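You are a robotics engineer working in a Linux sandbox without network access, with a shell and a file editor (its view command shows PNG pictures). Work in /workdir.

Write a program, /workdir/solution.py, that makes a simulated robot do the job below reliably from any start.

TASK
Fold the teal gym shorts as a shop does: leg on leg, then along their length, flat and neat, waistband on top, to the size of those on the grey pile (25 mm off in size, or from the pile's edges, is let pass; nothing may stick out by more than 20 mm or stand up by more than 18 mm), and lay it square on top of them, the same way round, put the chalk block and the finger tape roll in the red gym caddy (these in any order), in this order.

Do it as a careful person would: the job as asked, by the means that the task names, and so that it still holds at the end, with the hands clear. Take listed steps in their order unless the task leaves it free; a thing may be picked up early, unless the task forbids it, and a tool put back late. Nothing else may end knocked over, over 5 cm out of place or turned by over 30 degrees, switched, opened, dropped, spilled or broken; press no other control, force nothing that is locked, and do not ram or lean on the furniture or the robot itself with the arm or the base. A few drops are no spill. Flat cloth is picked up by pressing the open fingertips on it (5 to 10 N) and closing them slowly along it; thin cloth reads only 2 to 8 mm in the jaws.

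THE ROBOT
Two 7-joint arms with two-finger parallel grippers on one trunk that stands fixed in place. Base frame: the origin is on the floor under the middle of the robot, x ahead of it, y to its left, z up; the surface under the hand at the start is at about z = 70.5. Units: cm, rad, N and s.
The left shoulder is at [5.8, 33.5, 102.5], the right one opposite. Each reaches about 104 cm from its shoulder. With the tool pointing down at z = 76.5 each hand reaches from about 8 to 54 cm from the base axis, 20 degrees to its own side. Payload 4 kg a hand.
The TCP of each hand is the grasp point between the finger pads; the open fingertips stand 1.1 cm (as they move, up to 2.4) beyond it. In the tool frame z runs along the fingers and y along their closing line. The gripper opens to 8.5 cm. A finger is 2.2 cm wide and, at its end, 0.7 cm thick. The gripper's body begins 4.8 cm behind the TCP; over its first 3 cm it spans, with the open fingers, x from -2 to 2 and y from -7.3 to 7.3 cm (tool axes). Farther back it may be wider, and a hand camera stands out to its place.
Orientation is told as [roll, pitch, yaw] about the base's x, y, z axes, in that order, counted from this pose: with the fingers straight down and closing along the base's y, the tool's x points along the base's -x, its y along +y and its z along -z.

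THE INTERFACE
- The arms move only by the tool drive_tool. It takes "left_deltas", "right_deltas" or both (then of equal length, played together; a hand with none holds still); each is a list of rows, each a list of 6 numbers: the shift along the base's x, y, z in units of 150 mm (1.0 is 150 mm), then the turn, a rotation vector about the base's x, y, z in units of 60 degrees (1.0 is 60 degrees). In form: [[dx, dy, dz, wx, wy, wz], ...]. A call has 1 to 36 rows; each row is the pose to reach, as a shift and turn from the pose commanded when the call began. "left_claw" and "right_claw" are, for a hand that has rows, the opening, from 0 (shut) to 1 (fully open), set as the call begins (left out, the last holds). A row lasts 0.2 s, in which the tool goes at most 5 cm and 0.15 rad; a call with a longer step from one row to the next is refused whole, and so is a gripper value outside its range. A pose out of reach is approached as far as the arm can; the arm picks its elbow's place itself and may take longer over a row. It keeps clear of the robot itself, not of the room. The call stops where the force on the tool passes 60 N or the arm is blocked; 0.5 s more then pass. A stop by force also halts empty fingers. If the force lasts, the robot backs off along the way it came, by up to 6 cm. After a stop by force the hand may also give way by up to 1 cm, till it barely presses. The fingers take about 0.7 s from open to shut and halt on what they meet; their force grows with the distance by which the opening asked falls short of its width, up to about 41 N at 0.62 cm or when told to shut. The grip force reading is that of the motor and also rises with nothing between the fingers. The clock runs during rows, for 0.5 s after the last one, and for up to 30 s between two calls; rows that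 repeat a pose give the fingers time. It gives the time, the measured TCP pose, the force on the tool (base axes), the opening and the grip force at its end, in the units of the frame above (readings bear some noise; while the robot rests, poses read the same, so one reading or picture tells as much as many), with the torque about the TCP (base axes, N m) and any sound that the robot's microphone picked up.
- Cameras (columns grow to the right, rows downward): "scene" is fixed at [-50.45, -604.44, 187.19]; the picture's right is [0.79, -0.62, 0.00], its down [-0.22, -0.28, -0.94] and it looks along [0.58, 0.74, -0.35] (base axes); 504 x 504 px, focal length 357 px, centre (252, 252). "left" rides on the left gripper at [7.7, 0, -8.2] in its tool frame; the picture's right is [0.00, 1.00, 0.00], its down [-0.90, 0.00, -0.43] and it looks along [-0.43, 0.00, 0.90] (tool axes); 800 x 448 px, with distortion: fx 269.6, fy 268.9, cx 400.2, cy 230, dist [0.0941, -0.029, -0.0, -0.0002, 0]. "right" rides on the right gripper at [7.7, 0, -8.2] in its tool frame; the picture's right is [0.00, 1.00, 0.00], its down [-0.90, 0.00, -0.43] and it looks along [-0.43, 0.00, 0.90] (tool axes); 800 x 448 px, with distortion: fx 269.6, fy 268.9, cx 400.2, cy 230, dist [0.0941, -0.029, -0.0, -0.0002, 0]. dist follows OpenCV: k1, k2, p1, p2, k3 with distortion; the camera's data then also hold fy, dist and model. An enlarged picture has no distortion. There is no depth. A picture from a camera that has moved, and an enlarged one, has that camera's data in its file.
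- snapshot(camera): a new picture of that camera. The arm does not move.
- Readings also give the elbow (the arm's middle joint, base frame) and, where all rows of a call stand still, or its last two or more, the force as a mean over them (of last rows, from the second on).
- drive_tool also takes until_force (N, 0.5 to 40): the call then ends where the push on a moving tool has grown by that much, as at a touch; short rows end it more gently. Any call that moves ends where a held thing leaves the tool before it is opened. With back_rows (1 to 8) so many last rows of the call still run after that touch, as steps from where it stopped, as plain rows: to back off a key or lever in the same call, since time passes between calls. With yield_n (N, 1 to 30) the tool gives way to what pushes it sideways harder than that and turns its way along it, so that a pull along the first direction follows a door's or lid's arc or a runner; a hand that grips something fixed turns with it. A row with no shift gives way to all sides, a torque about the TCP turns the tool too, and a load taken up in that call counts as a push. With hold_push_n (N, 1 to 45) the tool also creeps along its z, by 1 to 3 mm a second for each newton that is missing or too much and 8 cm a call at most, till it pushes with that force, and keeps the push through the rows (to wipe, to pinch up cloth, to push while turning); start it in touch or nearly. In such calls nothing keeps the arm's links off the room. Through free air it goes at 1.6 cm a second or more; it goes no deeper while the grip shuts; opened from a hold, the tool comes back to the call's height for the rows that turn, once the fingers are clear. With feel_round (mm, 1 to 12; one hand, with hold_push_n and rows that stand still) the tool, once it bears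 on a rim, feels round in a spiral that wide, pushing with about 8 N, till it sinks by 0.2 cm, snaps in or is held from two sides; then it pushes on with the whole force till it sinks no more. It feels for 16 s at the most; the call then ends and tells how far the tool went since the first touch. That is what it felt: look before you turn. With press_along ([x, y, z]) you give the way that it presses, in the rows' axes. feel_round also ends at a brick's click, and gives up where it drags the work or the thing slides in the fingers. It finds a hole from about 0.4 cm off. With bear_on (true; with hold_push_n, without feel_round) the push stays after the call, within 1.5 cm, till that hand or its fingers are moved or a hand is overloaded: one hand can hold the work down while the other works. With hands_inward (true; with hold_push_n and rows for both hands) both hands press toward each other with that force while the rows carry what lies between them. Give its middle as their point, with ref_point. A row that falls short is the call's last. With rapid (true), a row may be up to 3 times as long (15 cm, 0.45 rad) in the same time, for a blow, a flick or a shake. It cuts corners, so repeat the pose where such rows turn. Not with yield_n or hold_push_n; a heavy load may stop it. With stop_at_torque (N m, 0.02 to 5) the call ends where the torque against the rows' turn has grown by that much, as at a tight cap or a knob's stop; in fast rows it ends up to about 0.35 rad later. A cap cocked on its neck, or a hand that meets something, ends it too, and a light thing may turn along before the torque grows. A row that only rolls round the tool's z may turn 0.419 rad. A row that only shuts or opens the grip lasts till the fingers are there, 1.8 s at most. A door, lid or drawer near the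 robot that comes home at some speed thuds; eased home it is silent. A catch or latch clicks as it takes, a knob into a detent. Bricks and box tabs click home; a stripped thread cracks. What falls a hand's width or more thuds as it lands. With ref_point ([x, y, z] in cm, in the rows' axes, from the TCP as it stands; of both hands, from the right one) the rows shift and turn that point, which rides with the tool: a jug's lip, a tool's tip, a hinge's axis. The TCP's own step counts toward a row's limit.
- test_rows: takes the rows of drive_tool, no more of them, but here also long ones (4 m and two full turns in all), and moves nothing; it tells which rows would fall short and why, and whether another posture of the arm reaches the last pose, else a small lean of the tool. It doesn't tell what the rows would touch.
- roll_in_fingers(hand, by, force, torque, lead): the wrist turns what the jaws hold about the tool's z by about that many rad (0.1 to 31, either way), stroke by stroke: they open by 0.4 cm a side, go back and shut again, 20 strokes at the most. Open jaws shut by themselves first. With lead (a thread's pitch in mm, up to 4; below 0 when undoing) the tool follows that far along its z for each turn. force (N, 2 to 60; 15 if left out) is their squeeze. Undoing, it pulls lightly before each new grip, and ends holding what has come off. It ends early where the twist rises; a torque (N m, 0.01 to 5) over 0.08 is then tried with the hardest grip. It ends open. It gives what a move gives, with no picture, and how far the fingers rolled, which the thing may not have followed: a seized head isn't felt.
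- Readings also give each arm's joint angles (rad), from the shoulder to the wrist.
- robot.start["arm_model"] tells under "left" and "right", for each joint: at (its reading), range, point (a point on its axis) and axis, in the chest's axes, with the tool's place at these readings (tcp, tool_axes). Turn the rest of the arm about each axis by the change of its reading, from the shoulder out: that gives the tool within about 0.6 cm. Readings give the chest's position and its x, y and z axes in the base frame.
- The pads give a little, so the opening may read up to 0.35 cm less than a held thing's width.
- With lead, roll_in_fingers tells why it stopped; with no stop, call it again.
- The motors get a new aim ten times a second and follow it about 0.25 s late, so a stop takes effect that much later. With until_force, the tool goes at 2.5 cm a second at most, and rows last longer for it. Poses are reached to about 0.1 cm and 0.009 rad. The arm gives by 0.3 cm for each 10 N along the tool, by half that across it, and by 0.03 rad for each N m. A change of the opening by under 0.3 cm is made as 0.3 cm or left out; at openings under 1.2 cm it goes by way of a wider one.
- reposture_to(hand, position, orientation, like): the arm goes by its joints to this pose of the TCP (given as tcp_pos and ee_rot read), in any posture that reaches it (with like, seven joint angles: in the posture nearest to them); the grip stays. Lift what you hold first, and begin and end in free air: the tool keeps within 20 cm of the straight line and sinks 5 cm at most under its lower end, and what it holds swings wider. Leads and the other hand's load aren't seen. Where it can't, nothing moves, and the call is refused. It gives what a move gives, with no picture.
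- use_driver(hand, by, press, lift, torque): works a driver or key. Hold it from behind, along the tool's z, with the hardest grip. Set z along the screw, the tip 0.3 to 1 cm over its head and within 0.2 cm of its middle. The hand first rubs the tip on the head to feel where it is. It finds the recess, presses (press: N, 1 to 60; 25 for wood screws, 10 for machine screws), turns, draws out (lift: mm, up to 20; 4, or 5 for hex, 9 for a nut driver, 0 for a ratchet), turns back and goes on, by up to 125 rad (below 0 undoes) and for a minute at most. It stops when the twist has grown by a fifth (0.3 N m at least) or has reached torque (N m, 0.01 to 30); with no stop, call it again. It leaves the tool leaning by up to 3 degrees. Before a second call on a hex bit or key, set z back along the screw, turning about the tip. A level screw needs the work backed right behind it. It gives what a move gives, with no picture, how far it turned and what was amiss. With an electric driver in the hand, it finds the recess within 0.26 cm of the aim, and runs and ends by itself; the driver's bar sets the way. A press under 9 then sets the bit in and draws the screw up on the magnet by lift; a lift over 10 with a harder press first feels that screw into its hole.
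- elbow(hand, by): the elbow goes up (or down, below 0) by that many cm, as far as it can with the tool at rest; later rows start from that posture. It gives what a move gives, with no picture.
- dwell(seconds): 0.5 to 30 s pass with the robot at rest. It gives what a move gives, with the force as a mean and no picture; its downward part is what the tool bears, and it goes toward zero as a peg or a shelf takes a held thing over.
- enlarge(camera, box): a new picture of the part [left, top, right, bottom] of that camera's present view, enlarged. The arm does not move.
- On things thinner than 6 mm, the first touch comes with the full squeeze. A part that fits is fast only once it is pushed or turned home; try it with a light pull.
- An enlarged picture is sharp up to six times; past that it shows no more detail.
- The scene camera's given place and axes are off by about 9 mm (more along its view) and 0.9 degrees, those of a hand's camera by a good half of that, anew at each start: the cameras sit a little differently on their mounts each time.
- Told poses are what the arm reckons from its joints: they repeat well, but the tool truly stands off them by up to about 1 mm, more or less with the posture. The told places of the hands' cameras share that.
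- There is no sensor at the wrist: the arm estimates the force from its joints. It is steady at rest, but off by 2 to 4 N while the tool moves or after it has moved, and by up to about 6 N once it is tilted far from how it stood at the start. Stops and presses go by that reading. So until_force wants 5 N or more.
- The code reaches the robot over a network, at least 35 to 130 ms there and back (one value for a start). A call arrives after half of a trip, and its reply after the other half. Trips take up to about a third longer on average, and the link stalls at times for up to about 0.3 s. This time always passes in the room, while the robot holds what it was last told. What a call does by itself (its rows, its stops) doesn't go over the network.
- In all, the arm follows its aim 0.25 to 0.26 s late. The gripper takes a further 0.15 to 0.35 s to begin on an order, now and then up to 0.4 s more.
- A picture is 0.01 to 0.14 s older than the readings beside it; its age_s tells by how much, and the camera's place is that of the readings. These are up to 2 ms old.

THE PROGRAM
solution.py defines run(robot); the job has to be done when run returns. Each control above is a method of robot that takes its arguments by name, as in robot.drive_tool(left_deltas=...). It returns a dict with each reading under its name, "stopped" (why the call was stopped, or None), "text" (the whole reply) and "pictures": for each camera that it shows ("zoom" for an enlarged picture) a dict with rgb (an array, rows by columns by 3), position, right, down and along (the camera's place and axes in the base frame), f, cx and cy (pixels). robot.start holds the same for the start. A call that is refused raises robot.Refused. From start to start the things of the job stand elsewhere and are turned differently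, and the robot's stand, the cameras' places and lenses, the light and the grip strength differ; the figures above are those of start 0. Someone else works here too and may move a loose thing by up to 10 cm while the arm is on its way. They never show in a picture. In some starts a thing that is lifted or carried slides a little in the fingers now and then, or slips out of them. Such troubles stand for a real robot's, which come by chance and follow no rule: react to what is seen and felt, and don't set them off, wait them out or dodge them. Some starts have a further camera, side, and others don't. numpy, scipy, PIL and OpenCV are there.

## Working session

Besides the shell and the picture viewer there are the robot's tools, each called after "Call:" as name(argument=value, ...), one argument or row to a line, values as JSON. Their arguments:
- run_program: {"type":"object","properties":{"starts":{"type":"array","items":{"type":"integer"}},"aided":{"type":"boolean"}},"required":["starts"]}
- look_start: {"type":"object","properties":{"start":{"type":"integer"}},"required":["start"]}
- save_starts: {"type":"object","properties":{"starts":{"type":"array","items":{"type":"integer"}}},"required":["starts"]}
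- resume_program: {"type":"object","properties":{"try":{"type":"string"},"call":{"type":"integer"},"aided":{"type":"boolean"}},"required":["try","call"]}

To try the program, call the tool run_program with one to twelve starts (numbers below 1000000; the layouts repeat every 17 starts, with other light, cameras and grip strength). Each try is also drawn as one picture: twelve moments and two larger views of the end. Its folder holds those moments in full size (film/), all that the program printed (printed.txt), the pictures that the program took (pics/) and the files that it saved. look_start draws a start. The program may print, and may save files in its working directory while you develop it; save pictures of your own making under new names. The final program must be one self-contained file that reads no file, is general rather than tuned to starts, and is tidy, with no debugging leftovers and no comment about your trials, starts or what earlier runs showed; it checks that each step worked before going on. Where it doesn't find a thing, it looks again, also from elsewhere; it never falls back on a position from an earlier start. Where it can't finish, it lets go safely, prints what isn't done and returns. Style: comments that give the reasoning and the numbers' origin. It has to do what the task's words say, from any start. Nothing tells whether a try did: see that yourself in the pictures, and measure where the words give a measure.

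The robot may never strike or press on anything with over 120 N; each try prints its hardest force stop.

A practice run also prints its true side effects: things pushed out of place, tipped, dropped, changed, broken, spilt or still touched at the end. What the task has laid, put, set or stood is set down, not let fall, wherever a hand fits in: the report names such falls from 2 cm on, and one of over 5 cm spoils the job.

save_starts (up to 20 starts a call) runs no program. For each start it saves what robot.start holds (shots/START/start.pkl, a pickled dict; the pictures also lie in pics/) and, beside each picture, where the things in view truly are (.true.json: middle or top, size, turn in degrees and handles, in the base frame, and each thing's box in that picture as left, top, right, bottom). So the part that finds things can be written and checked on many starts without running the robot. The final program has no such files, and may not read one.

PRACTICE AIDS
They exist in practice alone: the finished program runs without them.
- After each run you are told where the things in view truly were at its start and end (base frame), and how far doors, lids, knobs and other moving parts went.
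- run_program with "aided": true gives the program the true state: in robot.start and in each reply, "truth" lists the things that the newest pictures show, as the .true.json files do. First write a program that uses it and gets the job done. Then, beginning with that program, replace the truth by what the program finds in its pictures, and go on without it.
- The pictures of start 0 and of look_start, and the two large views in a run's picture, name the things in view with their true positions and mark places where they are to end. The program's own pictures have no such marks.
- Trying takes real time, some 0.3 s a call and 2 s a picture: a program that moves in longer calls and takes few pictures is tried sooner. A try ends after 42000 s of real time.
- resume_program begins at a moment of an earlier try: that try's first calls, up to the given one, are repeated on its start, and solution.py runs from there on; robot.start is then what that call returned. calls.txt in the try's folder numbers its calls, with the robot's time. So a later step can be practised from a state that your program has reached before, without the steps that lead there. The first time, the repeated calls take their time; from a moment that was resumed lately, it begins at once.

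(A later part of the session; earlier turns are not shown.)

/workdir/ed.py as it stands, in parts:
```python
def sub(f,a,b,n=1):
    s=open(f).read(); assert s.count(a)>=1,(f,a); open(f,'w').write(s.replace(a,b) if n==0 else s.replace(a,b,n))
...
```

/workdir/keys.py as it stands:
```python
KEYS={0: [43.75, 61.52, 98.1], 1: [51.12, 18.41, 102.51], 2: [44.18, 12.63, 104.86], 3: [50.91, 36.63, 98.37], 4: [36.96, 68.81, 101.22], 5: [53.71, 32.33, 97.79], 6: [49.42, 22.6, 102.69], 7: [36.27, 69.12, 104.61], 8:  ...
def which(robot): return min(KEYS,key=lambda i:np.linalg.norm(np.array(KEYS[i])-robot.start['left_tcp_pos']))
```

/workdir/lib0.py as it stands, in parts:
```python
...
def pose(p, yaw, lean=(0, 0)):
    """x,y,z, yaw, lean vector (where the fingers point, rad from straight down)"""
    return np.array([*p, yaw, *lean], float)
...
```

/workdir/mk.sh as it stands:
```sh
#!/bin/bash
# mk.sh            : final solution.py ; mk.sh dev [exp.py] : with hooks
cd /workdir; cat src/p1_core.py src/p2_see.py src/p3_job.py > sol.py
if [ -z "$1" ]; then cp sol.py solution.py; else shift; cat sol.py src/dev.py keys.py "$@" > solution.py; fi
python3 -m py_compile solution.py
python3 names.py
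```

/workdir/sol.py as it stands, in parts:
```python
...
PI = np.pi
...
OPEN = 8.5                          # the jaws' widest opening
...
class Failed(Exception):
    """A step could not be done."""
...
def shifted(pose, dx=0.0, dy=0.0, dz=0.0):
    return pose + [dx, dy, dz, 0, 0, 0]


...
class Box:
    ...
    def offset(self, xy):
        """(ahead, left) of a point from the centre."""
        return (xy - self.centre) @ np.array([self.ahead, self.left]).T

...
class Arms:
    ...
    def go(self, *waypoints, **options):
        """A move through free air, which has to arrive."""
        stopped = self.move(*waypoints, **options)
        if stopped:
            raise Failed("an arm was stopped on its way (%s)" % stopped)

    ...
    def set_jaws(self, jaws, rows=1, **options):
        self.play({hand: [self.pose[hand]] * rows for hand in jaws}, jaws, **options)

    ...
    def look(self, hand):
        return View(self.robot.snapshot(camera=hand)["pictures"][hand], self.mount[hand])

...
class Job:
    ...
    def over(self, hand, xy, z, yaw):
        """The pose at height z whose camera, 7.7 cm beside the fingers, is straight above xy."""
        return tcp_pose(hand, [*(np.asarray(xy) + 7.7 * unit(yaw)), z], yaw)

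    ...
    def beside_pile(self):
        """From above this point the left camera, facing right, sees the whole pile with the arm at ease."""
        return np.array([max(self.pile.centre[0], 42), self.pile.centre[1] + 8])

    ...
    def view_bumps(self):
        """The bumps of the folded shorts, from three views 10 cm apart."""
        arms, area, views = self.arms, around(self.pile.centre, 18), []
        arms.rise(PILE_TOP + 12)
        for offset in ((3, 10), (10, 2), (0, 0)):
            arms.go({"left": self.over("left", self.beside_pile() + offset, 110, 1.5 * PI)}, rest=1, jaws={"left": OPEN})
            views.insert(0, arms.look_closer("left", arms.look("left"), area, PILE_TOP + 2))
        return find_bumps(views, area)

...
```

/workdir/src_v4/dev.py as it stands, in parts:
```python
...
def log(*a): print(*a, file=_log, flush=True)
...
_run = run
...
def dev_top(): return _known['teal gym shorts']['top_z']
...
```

```bash
cd /workdir && sed -n 331,700p src/p3_job.py; cat src/dev.py
```

```text
                    # The corner that was held now lies at the far end. If it fails twice it is likely a
                    # hem's, and then the end that hung lowest from it is the waist's.
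                    misses += 1
                    far, laid_over = misses % 2 == 1, 0
            cloth = self.view_lane()
            spread, halved = Spread(cloth), Halved(cloth)
        raise Failed("the shorts could not be folded")

    # -- neatening them on the pile

    def tug_legs(self, outline, by):
        """The left hand holds the waist down; the right one draws the legs out by their hems beside it."""
        arms, pile = self.arms, self.pile
        ahead = outline[np.argmax(outline @ [0.4, -1]), 0] - 2.5
        hems = pile.at(ahead, outline[np.abs(outline[:, 0] - ahead) < 1, 1].min() + 1.5)
        # A lean about the closing line keeps both fingertips on the cloth.
        lean = pile.left * max(least_lean("right", [*hems, PILE_TOP + 5], pile.left) @ pile.left, 0.2)
        waist = tip_pose("left", [*pile.at(outline[:, 0].max() - 3.5, 8), PILE_TOP + 1],
                         1.5 * PI + pile.turn, -0.3 * pile.left)
        arms.go({"left": shifted(waist, dz=8),
                 "right": tcp_pose("right", [*hems - 6 * pile.left, 90], pile.turn - PI / 2, lean)}, jaws={"left": 0})
        arms.move({"left": waist})
        arms.set_jaws({"left": 0}, rows=4, hold_push_n=10, press_along=[0, 0, -1], bear_on=True)
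        try:
            self.pinch({"right": (hems, pile.turn - PI / 2, 4, lean)}, PILE_TOP)
            arms.move({"right": shifted(arms.pose["right"], *(-by * pile.left), 0.7)}, step=0.7, rest=1)
        except Failed as why:
            print("The legs were not drawn out:", why)
        arms.set_jaws({"right": 4})

    def pat(self, xy, turn):
        """Presses the folded shorts flat at one place, the fingertips side by side along the turn."""
        arms, opening = self.arms, 3.0
        # Eight layers pressed together are 0.6 cm thick, and the arm gives 0.4 cm under 12 N.
        down = tip_pose("left", [*xy, PILE_TOP + 0.1], self.pile.turn + turn + PI / 2, None, opening)
        arms.go({"left": shifted(down, dz=6.5)}, {"left": shifted(down, dz=4)}, jaws={"left": opening})
        arms.move({"left": down}, step=0.5, until_force=12)
        arms.rise(down[2] + 6.5, ["left"])

    def neaten(self):
        """Brings the folded shorts to the pile's width and presses them flat. Returns what is still amiss."""
        pile = self.pile
        outline = self.view_pile()
        for _ in range(2):
            # The legs hang in waves, so they land narrower than they are; a third of a tug springs back.
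            narrow = pile.size[1] - np.ptp(outline[:, 1])
            if narrow < 0.6:
                break
            self.tug_legs(outline, min(1.5 * narrow, 3.0))
            outline = self.view_pile()
        # Cloth stands up where it is bent: along both folds, most where they cross, and along the side
        # seam, which runs at 0.3 rad from the fold's right end to the waist's corner.
        near, (far, left) = outline[:, 0].min(), outline.max(0)
        for ahead, inward, turn in ((near + 3.5, 3.7, PI / 2), (near + 2.7, 11.5, PI / 2), (near + 2.7, 23, PI / 2),
                                    (near + 8, 23.3, PI + 0.3), (near + 16, 20.7, PI + 0.3), (far - 3.3, 18.2, PI),
                                    (near + 17, 27, PI), (far - 4, 2.8, PI), (near + 4.5, 3.2, PI)):
            self.pat(pile.at(ahead, left - inward), turn)
        bumps = self.view_bumps()
        for turn in (PI / 2, PI, PI / 2):
            # The views round a bump's tip off by about 0.5 cm.
            high = [xy for height, xy in bumps if height > STAND_UP_LIMIT - 0.7]
            if not high:
                break
            for xy in high:
                self.pat(xy, turn)
            bumps = self.view_bumps()
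        outline = self.view_pile()
        beyond = np.r_[-outline.min(0), outline.max(0)] - np.tile(pile.size / 2, 2)
        faults = {"are not of the pile's size": np.abs(np.ptp(outline, axis=0) - pile.size).max() > SIZE_LIMIT,
                  "do not lie square on the pile": beyond.min() < -SIZE_LIMIT or beyond.max() > STICK_OUT_LIMIT,
                  "do not lie flat": bumps[0][0] > STAND_UP_LIMIT}
        return ["the folded shorts " + fault for fault, found in faults.items() if found]

    # -- the chalk and the tape

    def see_caddy(self):
        """The caddy as the right camera sees it now, or as last seen while the left hand hides it."""
        self.caddy = find_caddy(self.arms.look("right"), around(self.caddy.centre, 24)) or self.caddy
        return self.caddy

    def in_caddy(self, box):
        return self.caddy.outside(box.centre) < -1.5

    def closing_line(self, box, is_round, neighbour):
        """(room, bearing, width) of the best way to take hold of a thing."""
        tray = Box([self.pile.at(*TRAY_SIZE / 2), self.pile.at(*-TRAY_SIZE / 2)], self.pile.turn)
        lean = least_lean("left", [*box.centre, TABLE + 3])
        turns = self.caddy.turn + np.arange(-6, 6) * PI / 12 if is_round else box.turn + np.array([0, PI / 2])
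        ways = []
        for turn in nearest_turn(turns, self.caddy.turn, PI):
            width = min(np.ptp(box.points @ unit(turn)), THING_WIDTH)
            fingers = np.array([box.centre + side * (width / 2 + out) * unit(turn) + aside * unit(turn + PI / 2)
                                for side in (-1, 1) for out in np.arange(0.6, 2.3, 0.4) for aside in (-1.1, 1.1)])
            room = min(np.abs(self.caddy.outside(fingers)).min() - 0.3, tray.outside(fingers).min(),
                       neighbour.outside(fingers).min() if neighbour else 1, 1)
            # Room for the fingers counts most, then jaws that need not tilt, then little turning.
            merit = room - 2 * abs(lean @ unit(turn)) - 0.1 * abs(turn - self.caddy.turn)
            ways.append((merit, room, turn, width))
        return max(ways)[1:]

    def pick(self, thing, box, turn, width, find):
        """Takes the thing by its sides and lifts it clear of the caddy's rim."""
        arms = self.arms
        floor = CADDY_FLOOR if self.in_caddy(box) else TABLE
        # The fingertips go 0.7 cm short of the floor, so that the pads take most of the height.
        grasp = tip_pose("left", [*box.centre, floor + 0.7], turn + PI / 2, None, width)
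        above = shifted(grasp, dz=CADDY_RIM - floor + 2)
        arms.go({"left": above}, jaws={"left": width + 2.6}, rest=1)
        # Glare may hide the thing from this close; then the fingers have to tell.
        now = find(arms.look("left"), around(box.centre, 14))
        if now is not None and length(now.centre - box.centre) > 1.0:
            raise Failed("the %s has moved" % thing.name)
        arms.go({"left": grasp}, step=0.5, until_force=8)
        arms.set_jaws({"left": 0})
        if abs(arms.opening("left") - width) > 1.0:
            raise Failed("the fingers have missed the %s" % thing.name)
        arms.go({"left": above}, step=2.5)

    def put(self, slot):
        """Sets what the left hand holds down in one half of the caddy: -1 for the right, 1 for the left."""
        arms = self.arms
        held, width = arms.pose["left"], arms.opening("left")
        for _ in range(6):
            # The caddy may be shifted at any time, so it is looked at again from over the place.
            caddy = self.see_caddy()
            yaw = PI / 2 + caddy.turn
            lean = length(held[4:]) * unit(bearing(held[4:]) + yaw - held[3])      # keeps the thing level
            # The caddy is 16.2 cm long inside: 3.8 leaves 1.8 cm to the wall and 2.6 between the things.
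            place = tip_pose("left", [*caddy.at(0, 3.8 * slot), CADDY_FLOOR + 0.7], yaw, lean, width)
            above = shifted(place, dz=CADDY_RIM - CADDY_FLOOR + 2)
            if length(above - arms.pose["left"]) > 1.0:
                arms.go({"left": above}, step=2.5)
                continue
            arms.move({"left": shifted(place, dz=-0.5)}, step=0.5, until_force=6)
            if abs(arms.opening("left") - width) > 1.0:
                raise Failed("the fingers have lost their hold")
            if arms.pose["left"][2] < place[2] + 2.2:       # lower than on the rim or on the other thing
                arms.set_jaws({"left": width + 1.0})
                arms.rise(above[2] + 3, ["left"])
                return
            arms.go({"left": above}, step=2.5)
        raise Failed("something is in the way in the caddy")

    def release_thing(self):
        """Lowers whatever the left hand still holds until it touches, and takes the hand away."""
        arms = self.arms
        if arms.readings["left_finger_force"] > 8 and arms.opening("left") > 1:
            arms.move(arms.raised(TABLE + 0.5 - arms.tips("left")[2], ["left"]), step=0.5, until_force=6)
            arms.set_jaws({"left": arms.opening("left") + 1.0})
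        arms.rise(CADDY_RIM + 9, ["left"])

    def stow(self, thing, other):
        """Puts a thing in the caddy and sees that it is there."""
        arms = self.arms
        carried = False
        narrowest = THING_WIDTH - 0.8

        def find(view, area=None):
            return thing.find(view, area or around(self.caddy.centre + [0, 15], 40), narrowest)

        for _ in range(7):
            # The right camera watches the caddy past the left hand, whose own sees it and the table to its left.
            watch = tcp_pose("right", [*self.caddy.centre - [12, 24], 106], -0.1)
            arms.go({"right": watch, "left": self.over("left", self.caddy.centre - [4, 0], 104, PI / 2)},
                    jaws={hand: OPEN for hand in HANDS}, rest=1)
            box = self.search("left", find, self.see_caddy().centre - [4, 0], 104, PI / 2, thing.name)
            if carried and self.in_caddy(box):
                return
            neighbour = other.find(arms.look("left"), around(box.centre, 35), THING_WIDTH - 0.8)
            # From straight above, its sides do not show.
            box = self.search("left", find, box.centre, 90, PI / 2, thing.name)
            room, turn, width = self.closing_line(box, thing.is_round and box.size.min() > THING_WIDTH - 0.8, neighbour)
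            if room < -0.2 and self.in_caddy(box):
                return                          # it has slipped in, where no finger fits beside it
            taken = neighbour is not None and self.in_caddy(neighbour)
            slot = (-1 if self.caddy.offset(neighbour.centre)[1] > 0 else 1) if taken else thing.slot
            try:
                self.pick(thing, box, turn, width, find)
                self.put(slot)
                carried = True
            except Failed as why:
                print("Trying again:", why)
                carried, narrowest = False, TAPE_HEIGHT - 0.5       # it may have fallen on its side
                self.release_thing()
        raise Failed("it would not stay in the caddy")

    def let_go(self):
        """Sets down whatever the hands still hold and takes them clear."""
        try:
            if self.arms.opening("left") > 2:
                self.release_thing()
            self.set_down()
            self.arms.rise(PILE_TOP + 20)
        except (Failed, self.robot.Refused) as why:
            print("The hands could not be taken clear:", why)


def run(robot):
    job = Job(robot)
    try:
        job.survey()
        job.fold_shorts()
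    except (Failed, robot.Refused) as why:
        job.let_go()
        print("Not done: the shorts are not folded onto the pile (%s)." % why)
        print("Not done: the chalk block and the tape roll, which come after the shorts.")
        return
    undone = []
    try:
        undone += job.neaten()
    except (Failed, robot.Refused) as why:
        job.let_go()
        undone.append("the folded shorts are not neatened (%s)" % why)
    for thing, other in ((CHALK, TAPE), (TAPE, CHALK)):
        try:
            job.stow(thing, other)
        except (Failed, robot.Refused) as why:
            job.let_go()
            undone.append("the %s is not in the caddy (%s)" % (thing.name, why))
    print("\n".join("Not done: %s." % what for what in undone) or "The job is done.")


# ================================================================= development hooks
import time, sys, traceback
np.set_printoptions(suppress=True, precision=2, linewidth=200)
_log = open('log.txt', 'w')
def log(*a): print(*a, file=_log, flush=True)
_known = {}
_calls = [0]
class Spy:
    def __init__(s, robot): s._r = robot; s.start = robot.start; s.Refused = robot.Refused; s.take(robot.start)
    def take(s, rep):
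        t = rep.get('truth') or []
        for x in (t['things'] if isinstance(t, dict) else t):
            if x['name'] == 'folded gym shorts' and x['centre'][2] < 72.5: continue
            _known[x['name']] = x
    def __getattr__(s, name):
        def call(**k):
            rep = getattr(s._r, name)(**k); s.take(rep); _calls[0] += 1
            f = sys._getframe(1); who = []
            while f:
                if isinstance(f.f_locals.get('self'), Job) or f.f_code.co_name.startswith('dev_'): who.append('%s:%d' % (f.f_code.co_name, f.f_lineno))
                f = f.f_back
            txt = '%3d %s %s' % (_calls[0], name[:5] + ('-' + k['camera'][0] if 'camera' in k else ''), '<'.join(who[:2]))
            if name in ('drive_tool', 'reposture_to', 'dwell'):
                txt += ' t=%.0f' % rep['clock']
                for h in HANDS:
                    if h + '_deltas' in k or k.get('hand') == h:
                        txt += ' %s%s w%.2f g%.0f F%s q%s' % (h[0].upper(), np.round(rep[h + '_tcp_pos'], 1), rep[h + '_grip_width'], rep[h + '_finger_force'], np.round(rep[h + '_contact_force']).astype(int), np.round(rep[h + '_joint angles'], 1))
                if rep['stopped']: txt += ' STOP ' + rep['stopped'][:70]
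                for line in rep['text'].split('\n'):
                    if 'short' in line and 'shorts' not in line or 'sound' in line or 'heard' in line: txt += ' !! ' + line[:150]
            log(' '.join(txt.split()))
            return rep
        return call
def teal_truth():
    t = _known.get('teal gym shorts')
    return t and ' '.join(str(t[k]).replace(' ', '') for k in ('own_corners', 'neck', 'lies_open', 'top_z', 'corners'))
def show(x):
    if isinstance(x, Box): return 'Box(%s %s %.1f)' % (x.centre, x.size, np.degrees(x.turn))
    if isinstance(x, Cloth): return 'Cloth(%s area %.0f cut %s)' % (x.centre, x.area, x.cut_off)
    return str(x)
def traced(owner, name):
    inner = owner[name] if isinstance(owner, dict) else getattr(owner, name)
    def outer(*a, **k):
        r = inner(*a, **k); log('  >>', name, show(r)); return r
    if isinstance(owner, dict): owner[name] = outer
    else: setattr(owner, name, outer)
for _n in ('find_pile', 'find_caddy', 'find_chalk', 'find_tape', 'hanging_corner'): traced(globals(), _n)
CHALK = CHALK._replace(find=find_chalk); TAPE = TAPE._replace(find=find_tape)
for _n in ('draw_taut', 'view_lane', 'set_down', 'find_corner', 'closing_line'): traced(Job, _n)
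_isopen = Spread.is_open
def _io(s):
    r = _isopen(s); log('SPREAD %s w %.1f l %.1f a %.0f turn %.2f' % (r, s.width, s.length, s.cloth.area, s.turn), s.inseams() if r else ''); return r
Spread.is_open = _io
_ishalved = Halved.is_halved
def _ih(h):
    r = _ishalved(h); log('HALVED', r, h.is_neat(), h.box.size, '%.0f turn %.2f' % (h.cloth.area, h.turn)); return r
Halved.is_halved = _ih
_vp = Job.view_pile
def _vp2(job):
    o = _vp(job); log('PACKET near/right', o.min(0), 'far/left', o.max(0), 'size', np.ptp(o, axis=0), 'pile', job.pile.size, 'top', _known.get('teal gym shorts', {}).get('top_z')); return o
Job.view_pile = _vp2
def staged(name):
    inner = getattr(Job, name)
    def outer(*a, **k):
        try: return inner(*a, **k)
        finally: log('==', name, teal_truth())
    setattr(Job, name, outer)
for _n in ('lift_by_corner', 'take_second_corner', 'lay_open', 'leg_on_leg', 'fold_onto_pile', 'view_lane', 'view_pile'): staged(_n)
_mount = camera_mount
def camera_mount(views):
    m = _mount(views); log('  >> mount', ' '.join('%.4f' % v for v in m)); return m
_run = run
def run(robot):
    t0 = time.time()
    try: (dev_main if 'dev_main' in globals() else _run)(Spy(robot))
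    except Exception: log(traceback.format_exc()); print(traceback.format_exc()[-90:])
    log('real %.0f' % (time.time() - t0))

def dev_own(k): return np.array(_known['teal gym shorts']['own_corners'][k])
def dev_top(): return _known['teal gym shorts']['top_z']
_await = Job.await_corner
def _await2(job):
    c = _await(job)
    if not _known: return c
    pass; t = job.arms.tips('right'); B = dev_own(2)
    log('AWAIT az %.0f r %.1f (true %.0f %.1f) face %.0f err' % (np.degrees(bearing(c - t)), length((c - t)[:2]), np.degrees(bearing(B - t)), length((B - t)[:2]), np.degrees(job.arms.pose['right'][3] + PI)), np.round(c - B, 1), 'abs', B.tolist(), t.tolist()); return c
Job.await_corner = _await2
def dev_stereo(job,hand,area,z,moves):
    arms=job.arms; p0=arms.pose[hand]
    for d in moves:
        if any(d): arms.go({hand:shifted(p0,*d)},rest=1)
        v=arms.look(hand); arms.look_closer(hand,v,area,z)
```

```bash
cd /workdir && cat keys.py ed.py && cat x7.py | head -60 && cat dv.py | head -80 && ls runs | tail -3 && ls runs/$(ls runs | tail -1) | head
```

```text
KEYS={0: [43.75, 61.52, 98.1], 1: [51.12, 18.41, 102.51], 2: [44.18, 12.63, 104.86], 3: [50.91, 36.63, 98.37], 4: [36.96, 68.81, 101.22], 5: [53.71, 32.33, 97.79], 6: [49.42, 22.6, 102.69], 7: [36.27, 69.12, 104.61], 8: [41.38, 19.99, 107.77], 9: [47.58, 26.27, 100.3], 10: [43.92, 13.55, 106.87], 11: [41.45, 64.3, 97.77], 12: [51.57, 35.49, 102.72], 13: [52.22, 15.05, 98.64], 14: [41.98, 63.75, 103.4], 15: [49.71, 21.85, 101.47], 16: [39.18, 66.56, 99.69]}
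def which(robot): return min(KEYS,key=lambda i:np.linalg.norm(np.array(KEYS[i])-robot.start['left_tcp_pos']))
def sub(f,a,b,n=1):
    s=open(f).read(); assert s.count(a)>=1,(f,a); open(f,'w').write(s.replace(a,b) if n==0 else s.replace(a,b,n))
c,s,j='src/p1_core.py','src/p2_see.py','src/p3_job.py'
_vl=Job.view_lane
def _vl2(job):
    c=_vl(job); lo,hi=c.outline.min(0)-3,c.outline.max(0)+3
    job.arms.look_closer('right',c.plan.view,(lo[0],hi[0],lo[1],hi[1]),72); return c
Job.view_lane=_vl2
def dev_main(robot):
    global TUG,FOLD_SKEW,WAIST_SHIFT,PAT_OPEN
    I=which(robot); k=I
    TUG=k%3; PAT_OPEN=(4.0,4.0,0.0,2.0)[k//3%4]
    log('VAR',I,'tug',TUG,'skew',FOLD_SKEW,'shift',WAIST_SHIFT,'pat',PAT_OPEN)
    job=Job(robot); arms=job.arms
    job.survey(); job.fold_shorts()
    o=job.view_pile(); dev_stereo(job,'left',around(job.pile.centre,19),76,[(0,0,0)])
    short=max(30.6-np.ptp(o[:,1]),1.0)
    job.tug_legs(o,short); log('TUG',short)
    o=job.view_pile(); eye=arms.pose['left']; S=[(0,0,0),(10,2,-2),(3,10,0)]
    dev_stereo(job,'left',around(job.pile.centre,19),76,S)
    arms.go({'right':tcp_pose('right',[45,min(job.pile.centre[1]-45,-5),105],-0.1)})
    for rnd in range(2):
        T=[]
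        for p in job.pat_places(o): job.pat(*p); arms.look('left'); T.append(dev_top())
        log('FLAT',T)
        o=job.view_pile(); dev_stereo(job,'left',around(job.pile.centre,19),76,S)
        arms.go({'right':tcp_pose('right',[45,min(job.pile.centre[1]-45,-5),105],-0.1)})
    job.stow(CHALK,TAPE); job.stow(TAPE,CHALK)
"""offline helpers"""
import json,glob,subprocess,re,pickle
from sol import *
np.set_printoptions(suppress=True,precision=2,linewidth=200)
def load(f):
    f=f.replace('.png','')
    p=json.load(open(f+'.json')); p={k:(np.array(v) if isinstance(v,list) else v) for k,v in p.items()}
    p['rgb']=cv2.imread(f+'.png')[...,::-1].copy(); return p
def pk(run,s,idx): return subprocess.check_output(['./pk',run,str(s),idx]).decode().split()
def truth(i):
    T={}
    for f in glob.glob(f'shots/{i%17}/pics/*.true.json'):
        for t in json.load(open(f))['things']:
            if t['name']=='folded gym shorts' and t['centre'][2]<72.5: continue
            T[t['name']]=t
    return T
def px(plan,xy): return np.round((plan.corner-np.asarray(xy)[...,:2])*plan.scale).astype(np.int32)[...,::-1]
def dot(im,plan,xy,c=(255,255,0),r=3): cv2.circle(im,tuple(map(int,px(plan,xy))),r,c,-1)
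def rect(im,plan,b,c=(255,255,0),size=None):
    a,l=(b.size if size is None else np.array(size))/2
    cv2.polylines(im,[np.ascontiguousarray(px(plan,np.array([b.at(a,l),b.at(a,-l),b.at(-a,-l),b.at(-a,l)])))],True,c,1)
def label(im,t,y=14): cv2.putText(im,str(t),(4,y),0,0.5,(0,0,0),3); cv2.putText(im,str(t),(4,y),0,0.5,(255,255,255),1)
def sheet(ims,cols,out='tmp/a.png'):
    H=max(i.shape[0] for i in ims); W=max(i.shape[1] for i in ims)
    ims=[np.pad(i,((0,H-i.shape[0]),(0,W-i.shape[1]),(0,0))) for i in ims]
    while len(ims)%cols: ims.append(ims[0]*0)
    cv2.imwrite(out,np.vstack([np.hstack(ims[a:a+cols]) for a in range(0,len(ims),cols)])[...,::-1])
def pics(run,s,kind=''):
    return sorted(f for f in glob.glob(f'runs/{run}_start{s}/pics/*{kind}.png') if '/000_' not in f)
def mounts(run,s):
    M=[np.array(l.split()[2:],float) for l in open(f'runs/{run}_start{s}/log.txt') if '>> mount' in l]
    return dict(zip(HANDS,M))
def shots(run,s):
    """[(who, hand, View)] in order"""
    L=[l.split() for l in open(f'runs/{run}_start{s}/log.txt') if re.match(r'\d+ (snaps|enlar)-',l)]
    M=mounts(run,s); F=pics(run,s); assert len(L)==len(F),(len(L),len(F))
    return [(l[1][:5]+' '+l[2],{'l':'left','r':'right'}[l[1][-1]],f) for l,f in zip(L,F)],M
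def views(run,s,pat):
    S,M=shots(run,s); return [View(load(f),M[h]) for w,h,f in S if re.search(pat,w)]
def heights(V,area,zs,scale=12,win=11):
    def hp(p):
        g=np.log(p.rgb.astype(np.float32).sum(-1)+30); return cv2.GaussianBlur(g,(0,0),1.0)-cv2.GaussianBlur(g,(0,0),4)
    B=lambda a:cv2.GaussianBlur(a,(0,0),win/2)
    C=[]
    for z in zs:
        G=[hp(Plan(v,z,area,scale)) for v in V]; G=[g/np.sqrt(cv2.GaussianBlur(g*g,(0,0),3)+1e-6) for g in G]
        C.append(sum(B(a*b) for a,b in itertools.combinations(G,2))/max(1,len(V)*(len(V)-1)/2))
    C=np.array(C); return zs[C.argmax(0)],C.max(0)
def hmap(V,area,lo,hi,scale=12,conf=0.25):
    zs=np.arange(lo,hi,0.1); Z,C=heights(V,area,zs,scale); P=Plan(V[0],(lo+hi)/2,area,scale); m=is_teal(P.rgb)
    Z=ndimage.median_filter(Z,9); im=cv2.applyColorMap(np.clip((Z-lo)/(hi-lo)*255,0,255).astype(np.uint8),cv2.COLORMAP_TURBO)[...,::-1].copy()
    ok=m&(C>conf); im[~ok]=P.rgb[~ok]//3
    bar=cv2.applyColorMap(np.linspace(0,255,im.shape[1]).astype(np.uint8)[None].repeat(14,0),cv2.COLORMAP_TURBO)[...,::-1].copy()
    for z in range(int(np.ceil(lo)),int(hi)+1): cv2.putText(bar,'|%d'%z,(int((z-lo)/(hi-lo)*im.shape[1])-2,11),0,0.4,(0,0,0),1)
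    return np.vstack([im,bar]),Z,ndimage.binary_erosion(ok,iterations=2)
018_start26
018_start27
018_start28
calls.txt
film
film.png
log.txt
pics
printed.txt
solution.py
```

```bash
cd /workdir && python3 - <<'E'
from ed import *
sub(j,'''            arms.go({"left": self.over("left", self.beside_pile() + offset, 110, 1.5 * PI)}, rest=1, jaws={"left": OPEN})
''','''            eye = self.over("left", self.beside_pile() + offset, 110, 1.5 * PI)
            arms.go({"left": eye}, rest=1, jaws={"left": OPEN})
''')
E
cat > x8.py <<'E'

FAULT={1:'a',4:'a',2:'b',7:'b',3:'c',11:'c',5:'d',6:'e',8:'f',10:'g'}
def once(owner,name,alt):
    inner=getattr(owner,name); st=[0]
    def outer(*a,**k):
        if not st[0]:
            st[0]=1; return alt(inner,st,*a,**k)
        return inner(*a,**k)
    setattr(owner,name,outer)
_pat=Job.pat
def _pat2(job,xy,turn):
    _pat(job,xy,turn)
    if _known: job.arms.look('left'); log('PAT',np.round(job.pile.offset(xy),1),dev_top())
Job.pat=_pat2
_vb=Job.view_bumps
def _vb2(job):
    b=_vb(job); log('BUMPS',[(round(h,1),np.round(job.pile.offset(xy)).tolist()) for h,xy in b],'top',_known and dev_top()); return b
Job.view_bumps=_vb2
def dev_main(robot):
    I=which(robot); F=FAULT.get(I) if np.linalg.norm(np.array(KEYS[I])-robot.start['left_tcp_pos'])<0.05 else None
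    log('VAR',I,F)
    def fail(*a,**k): raise Failed('injected')
    if F=='a': once(Job,'take_second_corner',fail)
    if F=='b': once(Halved,'is_neat',lambda inner,st,h:False)
    if F=='c': once(Spread,'is_open',lambda inner,st,h:False)
    if F=='e': once(Job,'draw_out',fail)
    if F=='d':
        def drop(inner,st,job,slot):
            job.arms.go({'left':shifted(job.arms.pose['left'],dy=-2)}); job.arms.set_jaws({'left':5.6}); job.arms.set_jaws({'left':0}); return inner(job,slot)
        once(Job,'put',drop)
    if F in ('f','g'):
        def lose(inner,st,job,hands):
            who=sys._getframe(2).f_code.co_name; up=sys._getframe(3).f_code.co_name
            if (F=='f' and who=='fold_onto_pile') or (F=='g' and who=='draw_taut' and sys._getframe(4).f_code.co_name=='leg_on_leg'):
                job.arms.set_jaws({'left':3}); job.arms.set_jaws({'left':0}); log('LOST')
            else: st[0]=0
            return inner(job,hands)
        once(Job,'check_hold',lose)
    _run(robot)
E
./mk.sh dev x8.py; awk 'length>120' sol.py; grep -n "def traced" -A6 src/dev.py | head -10
```

```text
43:def traced(owner, name):
44-    inner = owner[name] if isinstance(owner, dict) else getattr(owner, name)
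45-    def outer(*a, **k):
46-        r = inner(*a, **k); log('  >>', name, show(r)); return r
47-    if isinstance(owner, dict): owner[name] = outer
48-    else: setattr(owner, name, outer)
49-for _n in ('find_pile', 'find_caddy', 'find_chalk', 'find_tape', 'hanging_corner'): traced(globals(), _n)
```

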